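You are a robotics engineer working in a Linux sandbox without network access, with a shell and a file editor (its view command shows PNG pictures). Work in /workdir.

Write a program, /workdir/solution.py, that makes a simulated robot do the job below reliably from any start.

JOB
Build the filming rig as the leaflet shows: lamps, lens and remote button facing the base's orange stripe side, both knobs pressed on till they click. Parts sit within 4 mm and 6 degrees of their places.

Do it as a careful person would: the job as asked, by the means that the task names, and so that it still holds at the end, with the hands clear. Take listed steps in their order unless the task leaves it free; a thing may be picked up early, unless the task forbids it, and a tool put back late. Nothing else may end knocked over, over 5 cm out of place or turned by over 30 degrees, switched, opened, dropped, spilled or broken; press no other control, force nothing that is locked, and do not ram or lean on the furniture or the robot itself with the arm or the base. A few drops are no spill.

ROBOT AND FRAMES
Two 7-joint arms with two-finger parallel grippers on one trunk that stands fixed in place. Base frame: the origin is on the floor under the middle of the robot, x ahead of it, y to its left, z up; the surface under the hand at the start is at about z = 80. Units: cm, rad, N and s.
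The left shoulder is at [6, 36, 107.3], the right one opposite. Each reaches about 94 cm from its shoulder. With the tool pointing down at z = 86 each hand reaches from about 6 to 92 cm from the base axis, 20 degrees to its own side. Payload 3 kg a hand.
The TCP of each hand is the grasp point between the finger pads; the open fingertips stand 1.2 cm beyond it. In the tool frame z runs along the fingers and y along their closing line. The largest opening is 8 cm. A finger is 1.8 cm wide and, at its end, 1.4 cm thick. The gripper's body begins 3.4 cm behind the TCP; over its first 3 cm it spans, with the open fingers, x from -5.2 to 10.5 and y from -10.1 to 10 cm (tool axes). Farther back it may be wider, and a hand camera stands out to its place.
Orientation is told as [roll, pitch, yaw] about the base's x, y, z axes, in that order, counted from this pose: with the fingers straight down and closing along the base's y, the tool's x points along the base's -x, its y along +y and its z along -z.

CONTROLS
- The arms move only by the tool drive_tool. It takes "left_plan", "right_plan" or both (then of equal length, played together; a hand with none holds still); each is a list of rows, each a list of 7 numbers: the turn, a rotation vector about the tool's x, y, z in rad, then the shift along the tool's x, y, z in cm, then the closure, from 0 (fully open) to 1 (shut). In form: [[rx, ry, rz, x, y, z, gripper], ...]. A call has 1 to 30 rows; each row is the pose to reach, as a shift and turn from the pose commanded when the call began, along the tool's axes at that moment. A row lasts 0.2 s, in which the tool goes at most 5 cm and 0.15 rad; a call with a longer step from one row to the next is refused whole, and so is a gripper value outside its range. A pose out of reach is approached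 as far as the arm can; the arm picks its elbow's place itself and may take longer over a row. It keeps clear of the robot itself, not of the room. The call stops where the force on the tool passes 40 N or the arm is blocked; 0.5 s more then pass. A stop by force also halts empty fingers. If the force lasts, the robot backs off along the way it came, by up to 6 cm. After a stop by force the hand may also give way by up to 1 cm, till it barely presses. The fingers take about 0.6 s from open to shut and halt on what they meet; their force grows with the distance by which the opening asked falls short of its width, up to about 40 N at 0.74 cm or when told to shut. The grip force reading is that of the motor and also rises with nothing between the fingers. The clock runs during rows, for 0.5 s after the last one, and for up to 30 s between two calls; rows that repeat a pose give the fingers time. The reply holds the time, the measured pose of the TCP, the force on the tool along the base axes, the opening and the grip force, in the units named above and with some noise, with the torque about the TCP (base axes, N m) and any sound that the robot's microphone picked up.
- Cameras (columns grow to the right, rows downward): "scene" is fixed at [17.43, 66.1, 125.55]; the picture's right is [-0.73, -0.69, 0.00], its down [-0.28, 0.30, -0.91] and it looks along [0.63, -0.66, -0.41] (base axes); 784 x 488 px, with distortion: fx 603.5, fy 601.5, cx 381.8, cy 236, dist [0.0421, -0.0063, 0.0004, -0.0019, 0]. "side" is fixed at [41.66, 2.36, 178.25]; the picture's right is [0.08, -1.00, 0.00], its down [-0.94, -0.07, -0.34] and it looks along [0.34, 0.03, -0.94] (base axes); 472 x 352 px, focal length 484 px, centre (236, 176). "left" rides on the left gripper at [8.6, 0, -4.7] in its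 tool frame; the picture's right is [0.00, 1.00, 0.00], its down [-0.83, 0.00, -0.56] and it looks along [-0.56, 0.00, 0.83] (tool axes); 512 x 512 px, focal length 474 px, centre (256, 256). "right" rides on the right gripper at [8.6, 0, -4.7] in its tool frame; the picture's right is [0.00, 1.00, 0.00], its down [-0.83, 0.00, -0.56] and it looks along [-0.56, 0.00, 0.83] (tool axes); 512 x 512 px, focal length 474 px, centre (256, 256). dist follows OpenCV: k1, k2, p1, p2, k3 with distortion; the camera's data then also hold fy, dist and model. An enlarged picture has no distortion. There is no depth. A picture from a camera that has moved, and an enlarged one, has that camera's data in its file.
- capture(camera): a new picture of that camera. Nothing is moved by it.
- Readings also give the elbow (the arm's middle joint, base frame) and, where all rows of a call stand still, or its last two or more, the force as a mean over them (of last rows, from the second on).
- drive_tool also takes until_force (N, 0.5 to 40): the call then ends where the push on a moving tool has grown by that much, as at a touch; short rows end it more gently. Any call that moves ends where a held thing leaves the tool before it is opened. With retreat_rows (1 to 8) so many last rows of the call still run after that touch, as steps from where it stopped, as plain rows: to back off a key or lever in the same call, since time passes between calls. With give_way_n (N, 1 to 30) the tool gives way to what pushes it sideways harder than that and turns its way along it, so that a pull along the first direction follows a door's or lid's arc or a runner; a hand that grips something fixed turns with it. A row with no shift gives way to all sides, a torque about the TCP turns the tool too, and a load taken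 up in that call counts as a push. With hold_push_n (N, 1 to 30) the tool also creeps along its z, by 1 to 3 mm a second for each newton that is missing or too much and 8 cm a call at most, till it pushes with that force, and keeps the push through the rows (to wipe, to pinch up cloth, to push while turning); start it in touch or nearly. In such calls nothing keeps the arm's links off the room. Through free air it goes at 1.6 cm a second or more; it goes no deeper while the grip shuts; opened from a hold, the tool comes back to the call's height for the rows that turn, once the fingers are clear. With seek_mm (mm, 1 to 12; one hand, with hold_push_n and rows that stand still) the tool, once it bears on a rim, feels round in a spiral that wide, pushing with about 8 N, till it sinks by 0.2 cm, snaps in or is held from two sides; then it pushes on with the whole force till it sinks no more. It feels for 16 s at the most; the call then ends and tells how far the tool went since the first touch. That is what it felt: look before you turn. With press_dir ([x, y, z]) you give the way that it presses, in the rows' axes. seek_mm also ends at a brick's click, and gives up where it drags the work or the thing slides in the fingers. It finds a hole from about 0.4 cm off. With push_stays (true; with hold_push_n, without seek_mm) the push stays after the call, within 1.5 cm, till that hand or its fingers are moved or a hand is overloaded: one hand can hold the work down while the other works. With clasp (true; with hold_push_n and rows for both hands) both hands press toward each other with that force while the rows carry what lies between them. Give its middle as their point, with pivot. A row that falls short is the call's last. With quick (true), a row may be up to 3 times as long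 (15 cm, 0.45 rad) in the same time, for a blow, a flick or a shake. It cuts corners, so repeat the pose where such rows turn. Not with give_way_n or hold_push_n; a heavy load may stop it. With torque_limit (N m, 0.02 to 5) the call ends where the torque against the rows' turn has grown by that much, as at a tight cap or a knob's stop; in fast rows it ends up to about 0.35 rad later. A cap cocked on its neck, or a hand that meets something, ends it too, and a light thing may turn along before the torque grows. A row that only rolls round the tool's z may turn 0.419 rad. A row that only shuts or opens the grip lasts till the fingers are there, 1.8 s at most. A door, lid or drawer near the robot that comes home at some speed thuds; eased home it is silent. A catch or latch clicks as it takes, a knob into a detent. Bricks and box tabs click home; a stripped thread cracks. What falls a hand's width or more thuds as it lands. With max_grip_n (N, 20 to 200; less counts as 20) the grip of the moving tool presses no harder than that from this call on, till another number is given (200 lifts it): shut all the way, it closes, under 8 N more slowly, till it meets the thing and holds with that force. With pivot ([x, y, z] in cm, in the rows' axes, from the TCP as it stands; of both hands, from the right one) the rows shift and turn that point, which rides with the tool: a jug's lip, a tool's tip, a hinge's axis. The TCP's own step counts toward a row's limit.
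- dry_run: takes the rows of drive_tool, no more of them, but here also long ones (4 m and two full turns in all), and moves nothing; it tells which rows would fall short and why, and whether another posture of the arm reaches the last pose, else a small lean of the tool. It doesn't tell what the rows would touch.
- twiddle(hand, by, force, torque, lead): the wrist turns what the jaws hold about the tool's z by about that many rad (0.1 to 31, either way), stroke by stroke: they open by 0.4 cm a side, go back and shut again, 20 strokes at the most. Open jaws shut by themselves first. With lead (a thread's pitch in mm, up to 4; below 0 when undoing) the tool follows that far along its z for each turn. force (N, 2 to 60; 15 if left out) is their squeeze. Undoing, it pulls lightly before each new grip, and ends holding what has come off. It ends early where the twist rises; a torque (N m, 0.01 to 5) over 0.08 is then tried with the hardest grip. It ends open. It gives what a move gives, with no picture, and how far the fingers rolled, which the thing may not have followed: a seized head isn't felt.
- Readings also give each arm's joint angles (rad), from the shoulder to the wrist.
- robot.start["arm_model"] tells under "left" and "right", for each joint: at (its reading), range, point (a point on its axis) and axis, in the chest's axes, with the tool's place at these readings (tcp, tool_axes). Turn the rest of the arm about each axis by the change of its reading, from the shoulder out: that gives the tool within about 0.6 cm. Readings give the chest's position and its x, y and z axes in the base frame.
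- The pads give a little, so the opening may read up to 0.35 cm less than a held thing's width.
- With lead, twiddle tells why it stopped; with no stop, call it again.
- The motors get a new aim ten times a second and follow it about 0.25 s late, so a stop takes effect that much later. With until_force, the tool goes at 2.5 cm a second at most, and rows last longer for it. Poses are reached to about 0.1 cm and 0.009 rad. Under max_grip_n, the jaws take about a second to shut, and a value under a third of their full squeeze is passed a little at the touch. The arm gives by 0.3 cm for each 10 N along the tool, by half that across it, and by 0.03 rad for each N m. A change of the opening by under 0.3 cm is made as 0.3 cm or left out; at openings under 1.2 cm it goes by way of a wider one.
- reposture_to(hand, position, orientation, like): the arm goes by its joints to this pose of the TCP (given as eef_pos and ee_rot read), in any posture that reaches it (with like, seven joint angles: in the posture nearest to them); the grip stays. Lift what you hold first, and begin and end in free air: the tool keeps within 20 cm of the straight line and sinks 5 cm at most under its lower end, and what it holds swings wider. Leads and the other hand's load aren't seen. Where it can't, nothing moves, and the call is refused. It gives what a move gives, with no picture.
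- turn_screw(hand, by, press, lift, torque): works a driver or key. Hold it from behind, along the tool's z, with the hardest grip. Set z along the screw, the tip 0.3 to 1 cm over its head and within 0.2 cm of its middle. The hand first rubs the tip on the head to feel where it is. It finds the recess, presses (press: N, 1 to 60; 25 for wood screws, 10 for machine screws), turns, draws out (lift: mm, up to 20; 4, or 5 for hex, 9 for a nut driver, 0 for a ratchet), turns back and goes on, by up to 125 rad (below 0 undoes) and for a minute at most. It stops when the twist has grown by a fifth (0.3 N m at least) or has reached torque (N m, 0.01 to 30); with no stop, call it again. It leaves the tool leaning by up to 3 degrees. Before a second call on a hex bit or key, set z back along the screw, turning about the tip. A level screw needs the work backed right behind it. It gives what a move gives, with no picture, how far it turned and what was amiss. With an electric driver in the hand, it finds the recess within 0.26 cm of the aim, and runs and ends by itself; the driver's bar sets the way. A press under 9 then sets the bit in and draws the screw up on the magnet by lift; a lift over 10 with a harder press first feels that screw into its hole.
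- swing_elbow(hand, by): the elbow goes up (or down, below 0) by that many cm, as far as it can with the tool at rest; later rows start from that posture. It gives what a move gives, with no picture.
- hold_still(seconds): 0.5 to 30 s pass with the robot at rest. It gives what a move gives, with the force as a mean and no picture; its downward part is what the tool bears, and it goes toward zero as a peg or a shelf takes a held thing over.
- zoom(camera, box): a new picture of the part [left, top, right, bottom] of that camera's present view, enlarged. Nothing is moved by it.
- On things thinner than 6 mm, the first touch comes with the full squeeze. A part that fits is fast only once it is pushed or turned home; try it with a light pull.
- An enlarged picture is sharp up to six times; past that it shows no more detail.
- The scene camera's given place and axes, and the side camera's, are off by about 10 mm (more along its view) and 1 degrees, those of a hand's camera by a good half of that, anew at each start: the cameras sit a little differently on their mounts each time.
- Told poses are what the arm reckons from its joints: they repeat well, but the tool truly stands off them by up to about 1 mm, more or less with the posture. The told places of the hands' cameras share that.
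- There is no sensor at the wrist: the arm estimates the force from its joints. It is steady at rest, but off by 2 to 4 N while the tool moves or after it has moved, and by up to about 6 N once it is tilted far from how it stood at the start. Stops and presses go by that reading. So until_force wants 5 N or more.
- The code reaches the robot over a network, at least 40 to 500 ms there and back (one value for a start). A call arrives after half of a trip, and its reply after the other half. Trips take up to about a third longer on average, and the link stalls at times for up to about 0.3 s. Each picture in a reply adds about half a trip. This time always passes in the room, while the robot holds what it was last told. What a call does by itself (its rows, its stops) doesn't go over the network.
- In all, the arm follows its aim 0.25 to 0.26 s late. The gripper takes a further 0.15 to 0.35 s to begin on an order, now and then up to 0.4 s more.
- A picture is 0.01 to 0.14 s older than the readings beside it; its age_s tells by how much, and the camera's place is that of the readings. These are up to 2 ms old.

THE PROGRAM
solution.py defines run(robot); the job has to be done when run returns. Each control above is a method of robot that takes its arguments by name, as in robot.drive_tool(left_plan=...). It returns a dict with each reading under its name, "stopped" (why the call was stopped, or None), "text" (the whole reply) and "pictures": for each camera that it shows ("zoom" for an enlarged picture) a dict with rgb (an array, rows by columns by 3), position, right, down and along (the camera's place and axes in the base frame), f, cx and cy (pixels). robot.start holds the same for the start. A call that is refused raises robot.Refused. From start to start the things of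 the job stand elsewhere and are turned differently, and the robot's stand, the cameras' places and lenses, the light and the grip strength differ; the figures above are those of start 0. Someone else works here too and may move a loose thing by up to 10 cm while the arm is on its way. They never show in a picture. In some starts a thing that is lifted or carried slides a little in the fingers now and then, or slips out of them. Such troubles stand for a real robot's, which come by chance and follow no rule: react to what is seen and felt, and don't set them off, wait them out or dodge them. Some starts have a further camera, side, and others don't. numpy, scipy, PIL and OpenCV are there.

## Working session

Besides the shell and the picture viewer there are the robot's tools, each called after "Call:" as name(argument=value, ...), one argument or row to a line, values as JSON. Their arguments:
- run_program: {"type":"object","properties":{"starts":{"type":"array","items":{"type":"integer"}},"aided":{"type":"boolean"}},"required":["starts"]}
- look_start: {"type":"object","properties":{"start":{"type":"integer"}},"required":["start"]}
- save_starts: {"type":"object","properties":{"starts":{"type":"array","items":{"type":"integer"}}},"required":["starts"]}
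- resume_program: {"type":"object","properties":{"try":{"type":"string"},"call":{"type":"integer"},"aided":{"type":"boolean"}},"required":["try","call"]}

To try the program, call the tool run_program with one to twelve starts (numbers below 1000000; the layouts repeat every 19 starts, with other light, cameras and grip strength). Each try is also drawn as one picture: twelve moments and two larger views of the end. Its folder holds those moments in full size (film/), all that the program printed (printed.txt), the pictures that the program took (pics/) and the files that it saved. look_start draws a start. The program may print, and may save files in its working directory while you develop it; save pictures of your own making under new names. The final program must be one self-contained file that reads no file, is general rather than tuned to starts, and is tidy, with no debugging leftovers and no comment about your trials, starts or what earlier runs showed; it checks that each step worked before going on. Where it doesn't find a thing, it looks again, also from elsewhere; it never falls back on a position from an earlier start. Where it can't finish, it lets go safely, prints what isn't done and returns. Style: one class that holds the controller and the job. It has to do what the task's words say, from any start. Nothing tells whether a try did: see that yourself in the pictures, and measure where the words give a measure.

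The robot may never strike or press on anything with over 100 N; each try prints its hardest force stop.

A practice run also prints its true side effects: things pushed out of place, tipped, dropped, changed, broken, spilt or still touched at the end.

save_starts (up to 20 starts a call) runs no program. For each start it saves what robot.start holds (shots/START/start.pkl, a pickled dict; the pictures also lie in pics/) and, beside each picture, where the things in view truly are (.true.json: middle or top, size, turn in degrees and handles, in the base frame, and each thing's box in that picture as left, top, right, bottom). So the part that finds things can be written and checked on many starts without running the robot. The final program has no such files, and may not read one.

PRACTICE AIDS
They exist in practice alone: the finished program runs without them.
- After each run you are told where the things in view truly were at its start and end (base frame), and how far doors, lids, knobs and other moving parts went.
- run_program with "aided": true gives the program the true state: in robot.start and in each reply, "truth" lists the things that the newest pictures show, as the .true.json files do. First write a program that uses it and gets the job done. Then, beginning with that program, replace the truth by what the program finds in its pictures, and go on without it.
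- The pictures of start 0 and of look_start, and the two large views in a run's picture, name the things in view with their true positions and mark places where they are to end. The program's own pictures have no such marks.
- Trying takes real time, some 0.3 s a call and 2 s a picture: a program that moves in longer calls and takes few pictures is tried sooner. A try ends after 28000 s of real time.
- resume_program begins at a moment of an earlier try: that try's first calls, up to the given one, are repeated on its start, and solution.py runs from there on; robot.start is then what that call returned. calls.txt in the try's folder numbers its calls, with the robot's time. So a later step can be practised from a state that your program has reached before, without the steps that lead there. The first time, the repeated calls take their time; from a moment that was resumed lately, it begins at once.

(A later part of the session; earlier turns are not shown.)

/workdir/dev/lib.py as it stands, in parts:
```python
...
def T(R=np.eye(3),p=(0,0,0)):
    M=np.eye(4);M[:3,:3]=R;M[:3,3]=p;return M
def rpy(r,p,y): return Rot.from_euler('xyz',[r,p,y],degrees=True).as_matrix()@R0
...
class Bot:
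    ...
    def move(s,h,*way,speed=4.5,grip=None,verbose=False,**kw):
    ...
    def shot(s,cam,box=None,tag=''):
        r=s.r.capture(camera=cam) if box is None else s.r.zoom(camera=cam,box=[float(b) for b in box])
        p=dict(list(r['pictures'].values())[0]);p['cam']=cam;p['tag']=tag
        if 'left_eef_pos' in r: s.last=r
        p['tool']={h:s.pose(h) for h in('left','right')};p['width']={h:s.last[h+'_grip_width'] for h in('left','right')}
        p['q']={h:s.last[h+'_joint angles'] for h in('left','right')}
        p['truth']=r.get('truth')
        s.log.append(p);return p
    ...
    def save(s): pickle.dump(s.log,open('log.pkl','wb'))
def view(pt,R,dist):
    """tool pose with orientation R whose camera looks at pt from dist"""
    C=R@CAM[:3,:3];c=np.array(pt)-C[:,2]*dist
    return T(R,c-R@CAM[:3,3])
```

```bash
cd /workdir; cat > solution.py <<'E'
import sys; sys.path.insert(0,'/workdir/dev')
from lib import *
def run(robot):
    b=Bot(robot)
    tr=robot.start['truth']
    B=np.array([t for t in tr if t['name']=='rig base'][0]['centre'])-[0,0,2]
    try:
        b.move('right',T(rpy(0,0,0),[40,-45,114]),grip=.375)
        for h,s in(('left',1),('right',-1)):
            for pt,yaw,pitch,d in(([56,32*s-3,80],0,8,46),([56,4*s-3,80],0,8,46),(B,40*s,-5,36),(B,-55*s,5,36),(B+[-3,27*s,0],-60*s,5,40)):
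                b.move(h,view(pt,rpy(0,pitch,yaw),d),grip=.375)
                p=b.shot(h,[0,0,512,512]);p['truth0']=tr;print(p['f'],p['cx'],p['rgb'].shape,p['age_s'])
            if h=='left': b.move(h,T(rpy(0,0,0),[40,45*s,114]))
    finally: b.save()
E
```

```text
(no output)
```

Call:
run_program(
  starts=[0,26,37,44,74,88,99,116],
  aided=true,
)

```text
start 0: the program ran to its end; ended at 29 s after 22 calls; force stops 0; side effects: none; picture: runs/006_start0/film.png
truly, at the start (base frame, cm): rig base middle [77.3, 5.0, 82.5], turned -90.0 degrees; long post middle [67.3, 25.5, 86.4], turned -90.0 degrees; long post middle [79.3, 25.5, 86.4], turned -90.0 degrees; short post middle [73.3, 25.5, 84.4], turned -90.0 degrees; lamp head middle [68.0, 34.0, 84.0], turned -90.0 degrees; battery pack middle [66.8, -25.0, 83.1], turned -90.0 degrees; orange filter middle [82.0, -16.5, 84.8], turned -90.0 degrees; lamp head middle [78.0, 34.0, 84.0], turned -90.0 degrees; battery pack middle [57.2, -18.2, 80.8], turned -93.0 degrees; blue filter middle [75.5, -16.5, 84.8], turned -90.0 degrees; camera cradle middle [86.8, 36.0, 82.2], turned -90.0 degrees; pocket camera middle [74.9, -28.0, 82.8], turned -90.0 degrees; stick microphone middle [85.3, 25.5, 84.5], turned -90.0 degrees; microphone windshield middle [83.8, -28.0, 82.6], turned -90.0 degrees; shutter remote middle [68.8, -16.5, 83.5], turned -90.0 degrees; lamp knob middle [59.5, 36.6, 81.0], turned -54.0 degrees
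truly, at the end (base frame, cm): rig base middle [77.3, 5.0, 82.5], turned -90.0 degrees; long post middle [67.3, 25.5, 86.4], turned -90.0 degrees; long post middle [79.3, 25.5, 86.4], turned -90.0 degrees; short post middle [73.3, 25.5, 84.4], turned -90.0 degrees; lamp head middle [68.0, 34.0, 84.0], turned -90.0 degrees; battery pack middle [66.8, -25.0, 83.1], turned -90.0 degrees; orange filter middle [82.0, -16.5, 84.8], turned -90.0 degrees; lamp head middle [78.0, 34.0, 84.0], turned -90.0 degrees; battery pack middle [57.2, -18.2, 80.8], turned -93.0 degrees; blue filter middle [75.5, -16.5, 84.8], turned -90.0 degrees; camera cradle middle [86.8, 36.0, 82.2], turned -90.0 degrees; pocket camera middle [74.9, -28.0, 82.8], turned -90.0 degrees; stick microphone middle [85.3, 25.5, 84.5], turned -90.0 degrees; microphone windshield middle [83.8, -28.0, 82.6], turned -90.0 degrees; shutter remote middle [68.8, -16.5, 83.5], turned -90.0 degrees; lamp knob middle [59.5, 36.6, 81.0], turned -54.0 degrees
right at [39.92, -44.96, 113.96] err [0.08 0.04 0.04] [-0.004 -0.004 -0.002] F [3.5, 1.3, -0.6] w 5.02 None 
left at [43.5, 29.0, 115.37] err [0.   0.   0.03] [ 0.    -0.006 -0.002] F [1.8, 0.0, -2.0] w 5.02 None 
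473.9 256.0 (512, 512, 3) 0.015
left at [43.44, 0.95, 115.32] err [ 0.06 -0.05  0.09] [-0.003  0.007  0.005] F [0.6, -0.1, -1.2] w 5.02 None 
473.9 256.0 (512, 512, 3) 0.037
left at [66.77, -3.76, 104.59] err [-0.12  0.06 -0.14] [-0.004 -0.002 -0.007] F [0.9, -0.7, 0.0] w 5.02 None 
473.9 256.0 (512, 512, 3) 0.036
left at [71.97, 12.74, 106.33] err [-0.06  0.07  0.14] [ 0.003 -0.007  0.005] F [0.2, -1.1, -1.4] w 5.02 None 
473.9 256.0 (512, 512, 3) 0.043
left at [68.6, 41.82, 110.22] err [-0.02 -0.03 -0.26] [ 0.    -0.    -0.001] F [-0.3, -1.4, -0.2] w 5.02 None 
473.9 256.0 (512, 512, 3) 0.021
left at [39.86, 44.99, 113.81] err [ 0.14 -0.01  0.19] [-0.003  0.    -0.002] F [0.7, 0.9, -1.4] w 5.02 None 
right at [43.49, -34.96, 115.37] err [0.01 0.04 0.03] [ 0.002  0.001 -0.   ] F [2.7, -0.4, 0.2] w 5.02 None 
473.9 256.0 (512, 512, 3) 0.017
right at [43.52, -7.17, 115.45] err [-0.01 -0.17 -0.05] [ 0.    -0.001  0.   ] F [1.5, -0.3, 0.6] w 5.02 None 
473.9 256.0 (512, 512, 3) 0.019
right at [66.76, 13.98, 104.55] err [ 0.03  0.1  -0.11] [ 0.002  0.    -0.004] F [2.2, -0.6, -0.1] w 5.02 None 
473.9 256.0 (512, 512, 3) 0.022
right at [71.79, -2.75, 106.47] err [0.07 0.07 0.01] [ 0.    -0.007 -0.001] F [1.8, 1.1, -1.0] w 5.02 None 
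473.9 256.0 (512, 512, 3) 0.039
right at [68.5, -31.76, 110.05] err [-0.04  0.14 -0.09] [-0.     0.002  0.005] F [1.8, 1.1, -0.3] w 5.02 None 
473.9 256.0 (512, 512, 3) 0.047

start 26: the program ran to its end; ended at 30 s after 22 calls; force stops 0; side effects: none; picture: runs/006_start26/film.png
truly, at the start (base frame, cm): rig base middle [67.3, -10.0, 82.5], turned -90.0 degrees; long post middle [57.3, 10.5, 86.4], turned -90.0 degrees; long post middle [69.3, 10.5, 86.4], turned -90.0 degrees; short post middle [63.3, 10.5, 84.4], turned -90.0 degrees; lamp head middle [44.8, 3.7, 83.5], turned 134.0 degrees; battery pack middle [36.6, -32.7, 82.6], turned -55.0 degrees; orange filter middle [72.0, -31.5, 84.8], turned -90.0 degrees; lamp head middle [68.0, 19.0, 84.0], turned -90.0 degrees; battery pack middle [56.8, -46.0, 83.1], turned -90.0 degrees; blue filter middle [65.5, -31.5, 84.8], turned -90.0 degrees; camera cradle middle [76.8, 21.0, 82.2], turned -90.0 degrees; pocket camera middle [64.9, -43.0, 82.8], turned -90.0 degrees; stick microphone middle [75.3, 10.5, 84.5], turned -90.0 degrees; microphone windshield middle [73.8, -43.0, 82.6], turned -90.0 degrees; shutter remote middle [58.8, -31.5, 83.5], turned -90.0 degrees; lamp knob middle [57.3, 26.0, 81.2], turned -90.0 degrees
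truly, at the end (base frame, cm): rig base middle [67.3, -10.0, 82.5], turned -90.0 degrees; long post middle [57.3, 10.5, 86.4], turned -90.0 degrees; long post middle [69.3, 10.5, 86.4], turned -90.0 degrees; short post middle [63.3, 10.5, 84.4], turned -90.0 degrees; lamp head middle [44.8, 3.7, 83.5], turned 134.0 degrees; battery pack middle [36.6, -32.7, 82.6], turned -55.0 degrees; orange filter middle [72.0, -31.5, 84.8], turned -90.0 degrees; lamp head middle [68.0, 19.0, 84.0], turned -90.0 degrees; battery pack middle [56.8, -46.0, 83.1], turned -90.0 degrees; blue filter middle [65.5, -31.5, 84.8], turned -90.0 degrees; camera cradle middle [76.8, 21.0, 82.2], turned -90.0 degrees; pocket camera middle [64.9, -43.0, 82.8], turned -90.0 degrees; stick microphone middle [75.3, 10.5, 84.5], turned -90.0 degrees; microphone windshield middle [73.8, -43.0, 82.6], turned -90.0 degrees; shutter remote middle [58.8, -31.5, 83.5], turned -90.0 degrees; lamp knob middle [57.3, 26.0, 81.2], turned -90.0 degrees
right at [39.94, -44.95, 114.01] err [ 0.06  0.05 -0.01] [-0.004 -0.002  0.002] F [0.3, -0.1, -0.8] w 4.99 None 
left at [43.51, 28.98, 115.32] err [-0.01 -0.02  0.08] [ 0.     0.    -0.002] F [-1.7, 1.4, 0.5] w 4.99 None 
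473.9 256.0 (512, 512, 3) 0.045
left at [43.42, 0.99, 115.47] err [ 0.1  -0.01 -0.06] [-0.002  0.    -0.002] F [-0.2, 0.9, -0.7] w 4.99 None 
473.9 256.0 (512, 512, 3) 0.056
left at [56.73, -18.86, 104.59] err [-0.03  0.01 -0.15] [0.003 0.003 0.002] F [-1.1, 1.2, 0.8] w 4.99 None 
473.9 256.0 (512, 512, 3) 0.034
left at [61.9, -2.3, 106.53] err [-0.03 -0.01 -0.06] [-0.005  0.002  0.   ] F [-2.5, -1.4, 0.2] w 4.99 None 
473.9 256.0 (512, 512, 3) 0.048
left at [58.62, 26.83, 109.8] err [-0.06 -0.    0.16] [ 0.002 -0.002 -0.003] F [-0.6, 0.5, -0.4] w 4.99 None 
473.9 256.0 (512, 512, 3) 0.049
left at [40.04, 45.06, 114.06] err [-0.04  0.06 -0.06] [-0.     0.007  0.005] F [-1.3, 0.4, 0.2] w 4.99 None 
right at [43.47, -35.11, 115.4] err [ 0.04 -0.11  0.  ] [-0.002 -0.006 -0.002] F [0.0, -1.6, -0.6] w 4.99 None 
473.9 256.0 (512, 512, 3) 0.029
right at [43.43, -6.9, 115.43] err [ 0.08  0.1  -0.02] [-0.002  0.001  0.   ] F [0.2, -0.9, -0.9] w 4.99 None 
473.9 256.0 (512, 512, 3) 0.04
right at [56.81, -1.15, 104.4] err [-0.08  0.04  0.05] [ 0.004  0.003 -0.   ] F [-1.0, -1.5, -0.2] w 4.99 None 
473.9 256.0 (512, 512, 3) 0.041
right at [61.82, -17.67, 106.47] err [-0.01  0.09  0.  ] [ 0.002 -0.002 -0.002] F [0.0, 0.7, -1.9] w 4.99 None 
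473.9 256.0 (512, 512, 3) 0.05
right at [58.54, -46.85, 110.06] err [ 0.02  0.06 -0.1 ] [-0.004 -0.003  0.003] F [0.2, -0.9, -2.1] w 4.99 None 
473.9 256.0 (512, 512, 3) 0.044

start 37: the program ran to its end; ended at 31 s after 22 calls; force stops 0; side effects: none; picture: runs/006_start37/film.png
truly, at the start (base frame, cm): rig base middle [67.3, 0.0, 82.5], turned -90.0 degrees; long post middle [57.3, 20.5, 86.4], turned -90.0 degrees; long post middle [69.3, 20.5, 86.4], turned -90.0 degrees; short post middle [63.3, 20.5, 84.4], turned -90.0 degrees; lamp head middle [58.0, 29.0, 84.0], turned -90.0 degrees; battery pack middle [56.8, -30.0, 83.1], turned -90.0 degrees; orange filter middle [72.0, -21.5, 84.8], turned -90.0 degrees; lamp head middle [68.0, 29.0, 84.0], turned -90.0 degrees; battery pack middle [40.5, -21.5, 82.6], turned 16.0 degrees; blue filter middle [65.5, -21.5, 84.8], turned -90.0 degrees; camera cradle middle [76.8, 31.0, 82.2], turned -90.0 degrees; pocket camera middle [64.9, -33.0, 82.8], turned -90.0 degrees; stick microphone middle [75.3, 20.5, 84.5], turned -90.0 degrees; microphone windshield middle [73.8, -33.0, 82.6], turned -90.0 degrees; shutter remote middle [58.8, -21.5, 83.5], turned -90.0 degrees; lamp knob middle [48.6, 36.9, 80.9], turned 82.0 degrees
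truly, at the end (base frame, cm): rig base middle [67.3, 0.0, 82.5], turned -90.0 degrees; long post middle [57.3, 20.5, 86.4], turned -90.0 degrees; long post middle [69.3, 20.5, 86.4], turned -90.0 degrees; short post middle [63.3, 20.5, 84.4], turned -90.0 degrees; lamp head middle [58.0, 29.0, 84.0], turned -90.0 degrees; battery pack middle [56.8, -30.0, 83.1], turned -90.0 degrees; orange filter middle [72.0, -21.5, 84.8], turned -90.0 degrees; lamp head middle [68.0, 29.0, 84.0], turned -90.0 degrees; battery pack middle [40.5, -21.5, 82.6], turned 16.0 degrees; blue filter middle [65.5, -21.5, 84.8], turned -90.0 degrees; camera cradle middle [76.8, 31.0, 82.2], turned -90.0 degrees; pocket camera middle [64.9, -33.0, 82.8], turned -90.0 degrees; stick microphone middle [75.3, 20.5, 84.5], turned -90.0 degrees; microphone windshield middle [73.8, -33.0, 82.6], turned -90.0 degrees; shutter remote middle [58.8, -21.5, 83.5], turned -90.0 degrees; lamp knob middle [48.6, 36.9, 80.9], turned 82.0 degrees
right at [39.96, -45.01, 114.02] err [ 0.04 -0.01 -0.02] [-0.003 -0.002 -0.002] F [0.7, 1.6, 1.0] w 5.0 None 
left at [43.42, 28.98, 115.46] err [ 0.09 -0.02 -0.05] [ 0.007 -0.007  0.003] F [0.3, -0.4, -0.8] w 5.0 None 
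473.9 256.0 (512, 512, 3) 0.025
left at [43.65, 1.13, 115.14] err [-0.18  0.13  0.24] [-0.005  0.007  0.   ] F [-0.8, 0.0, -0.6] w 5.0 None 
473.9 256.0 (512, 512, 3) 0.021
left at [56.69, -8.92, 104.5] err [ 0.05 -0.01 -0.07] [-0.    -0.004 -0.004] F [-1.8, 0.8, 0.2] w 5.0 None 
473.9 256.0 (512, 512, 3) 0.032
left at [61.99, 7.69, 106.42] err [-0.1   0.06  0.04] [ 0.005 -0.     0.   ] F [-1.8, -0.4, -0.6] w 5.0 None 
473.9 256.0 (512, 512, 3) 0.02
left at [58.59, 36.83, 110.03] err [-0.02 -0.03 -0.07] [ 0.002 -0.    -0.001] F [-0.8, -1.6, -0.6] w 5.0 None 
473.9 256.0 (512, 512, 3) 0.015
left at [39.98, 45.1, 113.96] err [0.02 0.1  0.04] [-0.007 -0.003 -0.002] F [-0.3, 0.0, -0.6] w 5.0 None 
right at [43.51, -35.11, 115.44] err [ 0.   -0.11 -0.04] [-0.003 -0.001  0.004] F [1.5, 1.4, -0.7] w 5.0 None 
473.9 256.0 (512, 512, 3) 0.045
right at [43.26, -6.98, 115.33] err [0.24 0.02 0.1 ] [ 0.005  0.    -0.003] F [-1.7, 0.0, -1.5] w 5.0 None 
473.9 256.0 (512, 512, 3) 0.023
right at [56.84, 8.88, 104.44] err [-0.09  0.08  0.01] [-0.004  0.003  0.002] F [0.5, 1.7, -1.2] w 5.0 None 
473.9 256.0 (512, 512, 3) 0.027
right at [61.91, -7.58, 106.53] err [-0.13  0.07 -0.07] [ 0.002  0.004 -0.001] F [0.3, -0.1, -1.3] w 5.0 None 
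473.9 256.0 (512, 512, 3) 0.025
right at [58.61, -36.89, 109.93] err [ 0.01 -0.02  0.03] [-0.002 -0.005  0.002] F [0.9, 2.1, 0.4] w 5.0 None 
473.9 256.0 (512, 512, 3) 0.023

start 44: the program ran to its end; ended at 31 s after 22 calls; force stops 0; side effects: none; picture: runs/006_start44/film.png
truly, at the start (base frame, cm): rig base middle [67.3, -15.0, 82.5], turned -90.0 degrees; long post middle [57.3, 5.5, 86.4], turned -90.0 degrees; long post middle [69.3, 5.5, 86.4], turned -90.0 degrees; short post middle [63.3, 5.5, 84.4], turned -90.0 degrees; lamp head middle [58.0, 14.0, 84.0], turned -90.0 degrees; battery pack middle [45.3, -41.1, 82.6], turned 26.0 degrees; orange filter middle [72.0, -36.5, 84.8], turned -90.0 degrees; lamp head middle [68.0, 14.0, 84.0], turned -90.0 degrees; battery pack middle [56.8, -51.0, 83.1], turned -90.0 degrees; blue filter middle [65.5, -36.5, 84.8], turned -90.0 degrees; camera cradle middle [76.8, 16.0, 82.2], turned -90.0 degrees; pocket camera middle [64.9, -48.0, 82.8], turned -90.0 degrees; stick microphone middle [75.3, 5.5, 84.5], turned -90.0 degrees; microphone windshield middle [73.8, -48.0, 82.6], turned -90.0 degrees; shutter remote middle [58.8, -36.5, 83.5], turned -90.0 degrees; lamp knob middle [57.3, 21.0, 81.2], turned -90.0 degrees
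truly, at the end (base frame, cm): rig base middle [67.3, -15.0, 82.5], turned -90.0 degrees; long post middle [57.3, 5.5, 86.4], turned -90.0 degrees; long post middle [69.3, 5.5, 86.4], turned -90.0 degrees; short post middle [63.3, 5.5, 84.4], turned -90.0 degrees; lamp head middle [58.0, 14.0, 84.0], turned -90.0 degrees; battery pack middle [45.3, -41.1, 82.6], turned 26.0 degrees; orange filter middle [72.0, -36.5, 84.8], turned -90.0 degrees; lamp head middle [68.0, 14.0, 84.0], turned -90.0 degrees; battery pack middle [56.8, -51.0, 83.1], turned -90.0 degrees; blue filter middle [65.5, -36.5, 84.8], turned -90.0 degrees; camera cradle middle [76.8, 16.0, 82.2], turned -90.0 degrees; pocket camera middle [64.9, -48.0, 82.8], turned -90.0 degrees; stick microphone middle [75.3, 5.5, 84.5], turned -90.0 degrees; microphone windshield middle [73.8, -48.0, 82.6], turned -90.0 degrees; shutter remote middle [58.8, -36.5, 83.5], turned -90.0 degrees; lamp knob middle [57.3, 21.0, 81.2], turned -90.0 degrees
right at [40.06, -44.96, 113.96] err [-0.06  0.04  0.04] [ 0.002 -0.    -0.002] F [-0.8, 0.1, -0.7] w 5.0 None 
left at [43.45, 28.97, 115.34] err [ 0.05 -0.03  0.06] [ 0.002 -0.004  0.003] F [1.9, -0.7, -0.8] w 5.0 None 
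473.9 256.0 (512, 512, 3) 0.136
left at [43.64, 1.14, 115.41] err [-0.13  0.14 -0.03] [-0.002  0.008  0.   ] F [0.5, -0.2, -0.2] w 5.0 None 
473.9 256.0 (512, 512, 3) 0.123
left at [56.84, -23.83, 104.63] err [-0.13 -0.04 -0.18] [ 0.009 -0.004 -0.004] F [0.6, -0.5, 1.5] w 5.0 None 
473.9 256.0 (512, 512, 3) 0.115
left at [61.9, -7.29, 106.42] err [-0.03 -0.    0.05] [0.002 0.007 0.002] F [0.5, -1.7, -0.8] w 5.0 None 
473.9 256.0 (512, 512, 3) 0.132
left at [58.58, 21.65, 109.92] err [-0.18 -0.13  0.03] [-0.003  0.002 -0.002] F [0.5, 0.1, -0.8] w 5.0 None 
473.9 256.0 (512, 512, 3) 0.138
left at [39.97, 45.11, 113.87] err [0.03 0.11 0.13] [ 0.003  0.002 -0.005] F [1.1, 0.2, -1.4] w 5.0 None 
right at [43.4, -35.13, 115.4] err [ 0.11 -0.13  0.01] [-0.003 -0.005  0.001] F [-0.1, -1.6, -1.4] w 5.0 None 
473.9 256.0 (512, 512, 3) 0.13
right at [43.55, -6.96, 115.47] err [-0.03  0.04 -0.08] [0.    0.001 0.005] F [-0.5, -0.9, -1.0] w 5.0 None 
473.9 256.0 (512, 512, 3) 0.124
right at [56.7, -6.05, 104.37] err [0.07 0.04 0.06] [ 0.001  0.003 -0.007] F [-0.7, -0.1, -0.4] w 5.0 None 
473.9 256.0 (512, 512, 3) 0.11
right at [61.85, -22.74, 106.47] err [0.03 0.02 0.  ] [ 0.003 -0.001 -0.002] F [-0.1, 0.4, -0.4] w 5.0 None 
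473.9 256.0 (512, 512, 3) 0.117
right at [58.48, -51.85, 109.97] err [ 0.05  0.12 -0.  ] [-0.004  0.004  0.003] F [-0.8, -0.8, -1.9] w 5.0 None 
473.9 256.0 (512, 512, 3) 0.127

start 74: the program ran to its end; ended at 31 s after 22 calls; force stops 0; side effects: none; picture: runs/006_start74/film.png
truly, at the start (base frame, cm): rig base middle [77.3, -5.0, 82.5], turned -90.0 degrees; long post middle [67.3, 15.5, 86.4], turned -90.0 degrees; long post middle [79.3, 15.5, 86.4], turned -90.0 degrees; short post middle [73.3, 15.5, 84.4], turned -90.0 degrees; lamp head middle [68.0, 24.0, 84.0], turned -90.0 degrees; battery pack middle [57.3, -25.2, 82.6], turned -33.0 degrees; orange filter middle [82.0, -26.5, 84.8], turned -90.0 degrees; lamp head middle [78.0, 24.0, 84.0], turned -90.0 degrees; battery pack middle [53.8, -34.1, 82.6], turned 151.0 degrees; blue filter middle [75.5, -26.5, 84.8], turned -90.0 degrees; camera cradle middle [86.8, 26.0, 82.2], turned -90.0 degrees; pocket camera middle [74.9, -38.0, 82.8], turned -90.0 degrees; stick microphone middle [85.3, 15.5, 84.5], turned -90.0 degrees; microphone windshield middle [83.8, -38.0, 82.6], turned -90.0 degrees; shutter remote middle [68.8, -26.5, 83.5], turned -90.0 degrees; lamp knob middle [67.3, 31.0, 81.2], turned -90.0 degrees
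truly, at the end (base frame, cm): rig base middle [77.3, -5.0, 82.5], turned -90.0 degrees; long post middle [67.3, 15.5, 86.4], turned -90.0 degrees; long post middle [79.3, 15.5, 86.4], turned -90.0 degrees; short post middle [73.3, 15.5, 84.4], turned -90.0 degrees; lamp head middle [68.0, 24.0, 84.0], turned -90.0 degrees; battery pack middle [57.3, -25.2, 82.6], turned -33.0 degrees; orange filter middle [82.0, -26.5, 84.8], turned -90.0 degrees; lamp head middle [78.0, 24.0, 84.0], turned -90.0 degrees; battery pack middle [53.8, -34.1, 82.6], turned 151.0 degrees; blue filter middle [75.5, -26.5, 84.8], turned -90.0 degrees; camera cradle middle [86.8, 26.0, 82.2], turned -90.0 degrees; pocket camera middle [74.9, -38.0, 82.8], turned -90.0 degrees; stick microphone middle [85.3, 15.5, 84.5], turned -90.0 degrees; microphone windshield middle [83.8, -38.0, 82.6], turned -90.0 degrees; shutter remote middle [68.8, -26.5, 83.5], turned -90.0 degrees; lamp knob middle [67.3, 31.0, 81.2], turned -90.0 degrees
right at [40.08, -44.94, 114.0] err [-0.08  0.06  0.  ] [0. 0. 0.] F [-0.9, 0.6, -1.0] w 5.0 None 
left at [43.44, 28.97, 115.47] err [ 0.08 -0.03 -0.06] [ 0.002 -0.007  0.003] F [-2.0, 0.5, 0.1] w 5.0 None 
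473.9 256.0 (512, 512, 3) 0.036
left at [43.58, 1.06, 115.29] err [-0.09  0.06  0.1 ] [0.    0.007 0.   ] F [0.0, 2.1, -0.1] w 5.0 None 
473.9 256.0 (512, 512, 3) 0.018
left at [66.77, -13.82, 104.42] err [-0.07  0.01  0.02] [-0.002 -0.002 -0.002] F [-0.4, 0.3, 0.1] w 5.0 None 
473.9 256.0 (512, 512, 3) 0.033
left at [71.84, 2.77, 106.56] err [ 0.06 -0.02 -0.08] [-0.    -0.002  0.005] F [-1.4, 0.7, -2.1] w 5.0 None 
473.9 256.0 (512, 512, 3) 0.022
left at [68.6, 31.67, 109.83] err [-0.18 -0.1   0.12] [ 0.    -0.    -0.003] F [-1.8, 2.5, 0.2] w 5.0 None 
473.9 256.0 (512, 512, 3) 0.017
left at [39.92, 44.98, 114.05] err [ 0.08 -0.02 -0.05] [-0.003  0.     0.   ] F [-1.8, 1.9, 1.0] w 5.0 None 
right at [43.38, -35.18, 115.4] err [ 0.13 -0.18  0.02] [-0.002 -0.002  0.003] F [0.6, 0.2, -0.1] w 5.0 None 
473.9 256.0 (512, 512, 3) 0.041
right at [43.46, -6.91, 115.34] err [0.04 0.09 0.06] [ 0.002 -0.002 -0.003] F [-1.0, 0.8, 0.4] w 5.0 None 
473.9 256.0 (512, 512, 3) 0.023
right at [66.65, 3.89, 104.47] err [ 0.06 -0.04 -0.04] [0.    0.007 0.005] F [0.7, 0.5, -0.2] w 5.0 None 
473.9 256.0 (512, 512, 3) 0.037
right at [71.99, -12.67, 106.46] err [-0.11 -0.05  0.  ] [ 0.002  0.006 -0.008] F [0.1, 1.4, 1.1] w 5.0 None 
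473.9 256.0 (512, 512, 3) 0.016
right at [68.58, -41.78, 109.95] err [-0.07  0.06  0.01] [ 0.004 -0.006  0.005] F [-0.3, 0.5, -1.2] w 5.0 None 
473.9 256.0 (512, 512, 3) 0.022

start 88: the program ran to its end; ended at 35 s after 22 calls; force stops 0; side effects: none; picture: runs/006_start88/film.png
truly, at the start (base frame, cm): rig base middle [67.3, -10.0, 82.5], turned -90.0 degrees; long post middle [57.3, 10.5, 86.4], turned -90.0 degrees; long post middle [69.3, 10.5, 86.4], turned -90.0 degrees; short post middle [63.3, 10.5, 84.4], turned -90.0 degrees; lamp head middle [44.5, 3.5, 83.5], turned 126.0 degrees; battery pack middle [56.8, -40.0, 83.1], turned -90.0 degrees; orange filter middle [72.0, -31.5, 84.8], turned -90.0 degrees; lamp head middle [68.0, 19.0, 84.0], turned -90.0 degrees; battery pack middle [46.2, -38.7, 82.6], turned 82.0 degrees; blue filter middle [65.5, -31.5, 84.8], turned -90.0 degrees; camera cradle middle [76.8, 21.0, 82.2], turned -90.0 degrees; pocket camera middle [64.9, -43.0, 82.8], turned -90.0 degrees; stick microphone middle [75.3, 10.5, 84.5], turned -90.0 degrees; microphone windshield middle [73.8, -43.0, 82.6], turned -90.0 degrees; shutter remote middle [58.8, -31.5, 83.5], turned -90.0 degrees; lamp knob middle [57.3, 26.0, 81.2], turned -90.0 degrees
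truly, at the end (base frame, cm): rig base middle [67.3, -10.0, 82.5], turned -90.0 degrees; long post middle [57.3, 10.5, 86.4], turned -90.0 degrees; long post middle [69.3, 10.5, 86.4], turned -90.0 degrees; short post middle [63.3, 10.5, 84.4], turned -90.0 degrees; lamp head middle [44.5, 3.5, 83.5], turned 126.0 degrees; battery pack middle [56.8, -40.0, 83.1], turned -90.0 degrees; orange filter middle [72.0, -31.5, 84.8], turned -90.0 degrees; lamp head middle [68.0, 19.0, 84.0], turned -90.0 degrees; battery pack middle [46.2, -38.7, 82.6], turned 82.0 degrees; blue filter middle [65.5, -31.5, 84.8], turned -90.0 degrees; camera cradle middle [76.8, 21.0, 82.2], turned -90.0 degrees; pocket camera middle [64.9, -43.0, 82.8], turned -90.0 degrees; stick microphone middle [75.3, 10.5, 84.5], turned -90.0 degrees; microphone windshield middle [73.8, -43.0, 82.6], turned -90.0 degrees; shutter remote middle [58.8, -31.5, 83.5], turned -90.0 degrees; lamp knob middle [57.3, 26.0, 81.2], turned -90.0 degrees
right at [39.99, -44.95, 113.98] err [0.01 0.05 0.02] [-0.004 -0.002 -0.   ] F [0.2, 0.0, -0.6] w 5.01 None 
left at [43.52, 28.92, 115.39] err [-0.01 -0.08  0.01] [ 0.004 -0.002  0.005] F [0.5, -0.7, -1.2] w 5.01 None 
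473.9 256.0 (512, 512, 3) 0.019
left at [43.59, 0.94, 115.22] err [-0.11 -0.06  0.16] [-0.004  0.001 -0.007] F [0.0, 1.7, 0.1] w 5.01 None 
473.9 256.0 (512, 512, 3) 0.049
left at [56.64, -18.76, 104.53] err [-0.02  0.14 -0.09] [0.003 0.003 0.007] F [0.2, -1.0, -0.6] w 5.01 None 
473.9 256.0 (512, 512, 3) 0.047
left at [61.78, -2.15, 106.58] err [ 0.16 -0.02 -0.09] [ 0.002  0.001 -0.003] F [0.6, -0.5, 0.4] w 5.01 None 
473.9 256.0 (512, 512, 3) 0.028
left at [58.6, 26.74, 109.95] err [-0.11 -0.07  0.  ] [-0.005  0.002 -0.003] F [0.3, 0.2, 0.7] w 5.01 None 
473.9 256.0 (512, 512, 3) 0.044
left at [39.97, 45.02, 114.02] err [ 0.03  0.02 -0.02] [ 0.003 -0.002  0.002] F [0.5, -1.0, -0.3] w 5.01 None 
right at [43.48, -35.03, 115.46] err [ 0.04 -0.03 -0.06] [ 0.002 -0.004  0.   ] F [-0.6, -1.6, 1.8] w 5.01 None 
473.9 256.0 (512, 512, 3) 0.023
right at [43.46, -6.92, 115.46] err [ 0.06  0.08 -0.06] [ 0.002  0.    -0.   ] F [0.5, -1.9, 0.4] w 5.01 None 
473.9 256.0 (512, 512, 3) 0.026
right at [56.8, -1.14, 104.39] err [-0.06  0.04  0.05] [-0.002  0.006 -0.   ] F [0.0, -1.0, 1.2] w 5.01 None 
473.9 256.0 (512, 512, 3) 0.022
right at [61.83, -17.74, 106.46] err [0.04 0.04 0.02] [ 0.     0.004 -0.004] F [0.2, -1.6, 1.2] w 5.01 None 
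473.9 256.0 (512, 512, 3) 0.052
right at [58.5, -46.9, 110.0] err [ 0.08  0.07 -0.03] [-0.    -0.003  0.003] F [0.6, 0.0, 1.2] w 5.01 None 
473.9 256.0 (512, 512, 3) 0.052

start 99: the program ran to its end; ended at 32 s after 22 calls; force stops 0; side effects: none; picture: runs/006_start99/film.png
truly, at the start (base frame, cm): rig base middle [72.3, 5.0, 82.5], turned -90.0 degrees; long post middle [62.3, 25.5, 86.4], turned -90.0 degrees; long post middle [74.3, 25.5, 86.4], turned -90.0 degrees; short post middle [68.3, 25.5, 84.4], turned -90.0 degrees; lamp head middle [63.0, 34.0, 84.0], turned -90.0 degrees; battery pack middle [51.7, -22.6, 80.8], turned 131.0 degrees; orange filter middle [77.0, -16.5, 84.8], turned -90.0 degrees; lamp head middle [73.0, 34.0, 84.0], turned -90.0 degrees; battery pack middle [51.3, -13.9, 82.6], turned 162.0 degrees; blue filter middle [70.5, -16.5, 84.8], turned -90.0 degrees; camera cradle middle [81.8, 36.0, 82.2], turned -90.0 degrees; pocket camera middle [69.9, -28.0, 82.8], turned -90.0 degrees; stick microphone middle [80.3, 25.5, 84.5], turned -90.0 degrees; microphone windshield middle [78.8, -28.0, 82.6], turned -90.0 degrees; shutter remote middle [63.8, -16.5, 83.5], turned -90.0 degrees; lamp knob middle [62.3, 41.0, 81.2], turned -90.0 degrees
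truly, at the end (base frame, cm): rig base middle [72.3, 5.0, 82.5], turned -90.0 degrees; long post middle [62.3, 25.5, 86.4], turned -90.0 degrees; long post middle [74.3, 25.5, 86.4], turned -90.0 degrees; short post middle [68.3, 25.5, 84.4], turned -90.0 degrees; lamp head middle [63.0, 34.0, 84.0], turned -90.0 degrees; battery pack middle [51.7, -22.6, 80.8], turned 131.0 degrees; orange filter middle [77.0, -16.5, 84.8], turned -90.0 degrees; lamp head middle [73.0, 34.0, 84.0], turned -90.0 degrees; battery pack middle [51.3, -13.9, 82.6], turned 162.0 degrees; blue filter middle [70.5, -16.5, 84.8], turned -90.0 degrees; camera cradle middle [81.8, 36.0, 82.2], turned -90.0 degrees; pocket camera middle [69.9, -28.0, 82.8], turned -90.0 degrees; stick microphone middle [80.3, 25.5, 84.5], turned -90.0 degrees; microphone windshield middle [78.8, -28.0, 82.6], turned -90.0 degrees; shutter remote middle [63.8, -16.5, 83.5], turned -90.0 degrees; lamp knob middle [62.3, 41.0, 81.2], turned -90.0 degrees
right at [39.96, -45.01, 113.99] err [ 0.04 -0.01  0.01] [-0.002 -0.002 -0.   ] F [0.8, -0.8, 0.6] w 4.99 None 
left at [43.45, 29.03, 115.33] err [0.05 0.03 0.07] [-0.002 -0.005 -0.002] F [-0.7, -0.7, 0.7] w 4.99 None 
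473.9 256.0 (512, 512, 3) 0.027
left at [43.57, 1.07, 115.54] err [-0.04  0.07 -0.15] [0.004 0.002 0.005] F [0.4, -0.7, 2.3] w 4.99 None 
473.9 256.0 (512, 512, 3) 0.025
left at [61.7, -3.73, 104.36] err [-0.07  0.13  0.08] [-0.005  0.    -0.004] F [0.1, 0.0, 1.0] w 4.99 None 
473.9 256.0 (512, 512, 3) 0.026
left at [66.87, 12.65, 106.47] err [-0.06 -0.06 -0.  ] [-0.004 -0.     0.002] F [-0.1, -0.4, 1.6] w 4.99 None 
473.9 256.0 (512, 512, 3) 0.046
left at [63.61, 41.85, 109.87] err [-0.03 -0.    0.09] [ 0.005 -0.007  0.002] F [0.9, -2.2, 1.1] w 4.99 None 
473.9 256.0 (512, 512, 3) 0.027
left at [39.89, 44.93, 114.01] err [ 0.11 -0.07 -0.01] [-0.007 -0.002 -0.004] F [0.6, -0.7, 1.2] w 4.99 None 
right at [43.48, -34.99, 115.45] err [ 0.03  0.01 -0.05] [ 0.001 -0.002  0.002] F [1.1, -1.1, 1.3] w 4.99 None 
473.9 256.0 (512, 512, 3) 0.033
right at [43.4, -6.97, 115.36] err [0.1  0.03 0.05] [ 0.001 -0.002  0.002] F [1.1, -1.1, 0.3] w 4.99 None 
473.9 256.0 (512, 512, 3) 0.034
right at [61.71, 13.91, 104.57] err [ 0.02  0.02 -0.13] [ 0.002  0.007 -0.005] F [0.9, -1.2, 0.6] w 4.99 None 
473.9 256.0 (512, 512, 3) 0.028
right at [66.84, -2.74, 106.36] err [0.02 0.03 0.11] [ 0.005 -0.001  0.001] F [0.3, -0.1, 2.5] w 4.99 None 
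473.9 256.0 (512, 512, 3) 0.048
right at [63.68, -31.81, 110.02] err [-0.08 -0.04 -0.07] [-0.     0.002  0.001] F [0.0, 0.4, 1.4] w 4.99 None 
473.9 256.0 (512, 512, 3) 0.035

start 116: the program ran to its end; ended at 32 s after 22 calls; force stops 0; side effects: none; picture: runs/006_start116/film.png
truly, at the start (base frame, cm): rig base middle [77.3, 5.0, 82.5], turned -90.0 degrees; long post middle [67.3, 25.5, 86.4], turned -90.0 degrees; long post middle [79.3, 25.5, 86.4], turned -90.0 degrees; short post middle [73.3, 25.5, 84.4], turned -90.0 degrees; lamp head middle [53.5, 16.5, 83.5], turned -77.0 degrees; battery pack middle [55.9, -19.9, 82.6], turned 52.0 degrees; orange filter middle [82.0, -16.5, 84.8], turned -90.0 degrees; lamp head middle [78.0, 34.0, 84.0], turned -90.0 degrees; battery pack middle [66.8, -31.0, 83.1], turned -90.0 degrees; blue filter middle [75.5, -16.5, 84.8], turned -90.0 degrees; camera cradle middle [86.8, 36.0, 82.2], turned -90.0 degrees; pocket camera middle [74.9, -28.0, 82.8], turned -90.0 degrees; stick microphone middle [85.3, 25.5, 84.5], turned -90.0 degrees; microphone windshield middle [83.8, -28.0, 82.6], turned -90.0 degrees; shutter remote middle [68.8, -16.5, 83.5], turned -90.0 degrees; lamp knob middle [67.3, 41.0, 81.2], turned -90.0 degrees
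truly, at the end (base frame, cm): rig base middle [77.3, 5.0, 82.5], turned -90.0 degrees; long post middle [67.3, 25.5, 86.4], turned -90.0 degrees; long post middle [79.3, 25.5, 86.4], turned -90.0 degrees; short post middle [73.3, 25.5, 84.4], turned -90.0 degrees; lamp head middle [53.5, 16.5, 83.5], turned -77.0 degrees; battery pack middle [55.9, -19.9, 82.6], turned 52.0 degrees; orange filter middle [82.0, -16.5, 84.8], turned -90.0 degrees; lamp head middle [78.0, 34.0, 84.0], turned -90.0 degrees; battery pack middle [66.8, -31.0, 83.1], turned -90.0 degrees; blue filter middle [75.5, -16.5, 84.8], turned -90.0 degrees; camera cradle middle [86.8, 36.0, 82.2], turned -90.0 degrees; pocket camera middle [74.9, -28.0, 82.8], turned -90.0 degrees; stick microphone middle [85.3, 25.5, 84.5], turned -90.0 degrees; microphone windshield middle [83.8, -28.0, 82.6], turned -90.0 degrees; shutter remote middle [68.8, -16.5, 83.5], turned -90.0 degrees; lamp knob middle [67.3, 41.0, 81.2], turned -90.0 degrees
right at [40.1, -44.98, 113.98] err [-0.1   0.02  0.02] [0.    0.    0.002] F [2.2, 1.0, 0.1] w 4.99 None 
left at [43.48, 28.97, 115.4] err [ 0.03 -0.03  0.  ] [-0.     0.     0.002] F [0.3, 1.1, 0.4] w 4.99 None 
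473.9 256.0 (512, 512, 3) 0.019
left at [43.61, 1.09, 115.4] err [-0.1   0.09 -0.02] [-0.     0.     0.002] F [0.0, 1.7, 0.5] w 4.99 None 
473.9 256.0 (512, 512, 3) 0.045
left at [66.73, -3.86, 104.51] err [-0.02  0.01 -0.07] [-0.001 -0.005 -0.004] F [-1.1, 1.9, 1.0] w 4.99 None 
473.9 256.0 (512, 512, 3) 0.018
left at [71.9, 12.72, 106.34] err [-0.03  0.    0.13] [ 0.003  0.002 -0.002] F [-0.1, 0.7, 0.0] w 4.99 None 
473.9 256.0 (512, 512, 3) 0.021
left at [68.61, 41.9, 109.82] err [0.01 0.02 0.14] [ 0.002 -0.005  0.002] F [-0.9, -0.1, 0.3] w 4.99 None 
473.9 256.0 (512, 512, 3) 0.044
left at [40.07, 44.97, 114.01] err [-0.07 -0.03 -0.01] [-0.002  0.    -0.002] F [-0.2, -0.2, 1.3] w 4.99 None 
right at [43.4, -35.17, 115.43] err [ 0.11 -0.17 -0.02] [ 0.003 -0.003  0.005] F [1.7, 0.9, -0.3] w 4.99 None 
473.9 256.0 (512, 512, 3) 0.041
right at [43.34, -6.94, 115.53] err [ 0.18  0.06 -0.11] [ 0.002  0.003 -0.   ] F [0.5, -0.3, 0.9] w 4.99 None 
473.9 256.0 (512, 512, 3) 0.017
right at [66.69, 14.01, 104.55] err [ 0.1   0.08 -0.12] [-0.006  0.007 -0.007] F [0.6, 1.0, 2.1] w 4.99 None 
473.9 256.0 (512, 512, 3) 0.033
right at [71.88, -2.71, 106.51] err [-0.01  0.02 -0.04] [0.004 0.004 0.004] F [1.1, -0.1, -0.6] w 4.99 None 
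473.9 256.0 (512, 512, 3) 0.016
right at [68.56, -31.79, 109.89] err [-0.05  0.08  0.07] [ 0.    -0.008 -0.002] F [2.7, -0.3, 1.8] w 4.99 None 
473.9 256.0 (512, 512, 3) 0.039
```

```bash
cd /workdir; ls -la --time-style=full-iso runs | tail -9; cat runs/007*/printed.txt | cut -c1-200; tail -2 runs/007*/calls.txt
```

```text
drwxr-xr-x  4 agent agent 4096 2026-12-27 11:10:21.094483949 +0000 005_start3
drwxr-xr-x  4 agent agent 4096 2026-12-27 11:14:34.026492666 +0000 006_start0
drwxr-xr-x  4 agent agent 4096 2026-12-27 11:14:35.218492707 +0000 006_start116
drwxr-xr-x  4 agent agent 4096 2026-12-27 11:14:35.150492705 +0000 006_start26
drwxr-xr-x  4 agent agent 4096 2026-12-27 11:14:34.278492675 +0000 006_start37
drwxr-xr-x  4 agent agent 4096 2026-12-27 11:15:02.626493652 +0000 006_start44
drwxr-xr-x  4 agent agent 4096 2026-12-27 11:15:04.394493713 +0000 006_start74
drwxr-xr-x  4 agent agent 4096 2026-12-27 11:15:06.430493783 +0000 006_start88
drwxr-xr-x  4 agent agent 4096 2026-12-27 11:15:01.310493606 +0000 006_start99cat: 'runs/007*/printed.txt': No such file or directory
tail: cannot open 'runs/007*/calls.txt' for reading: No such file or directory
```

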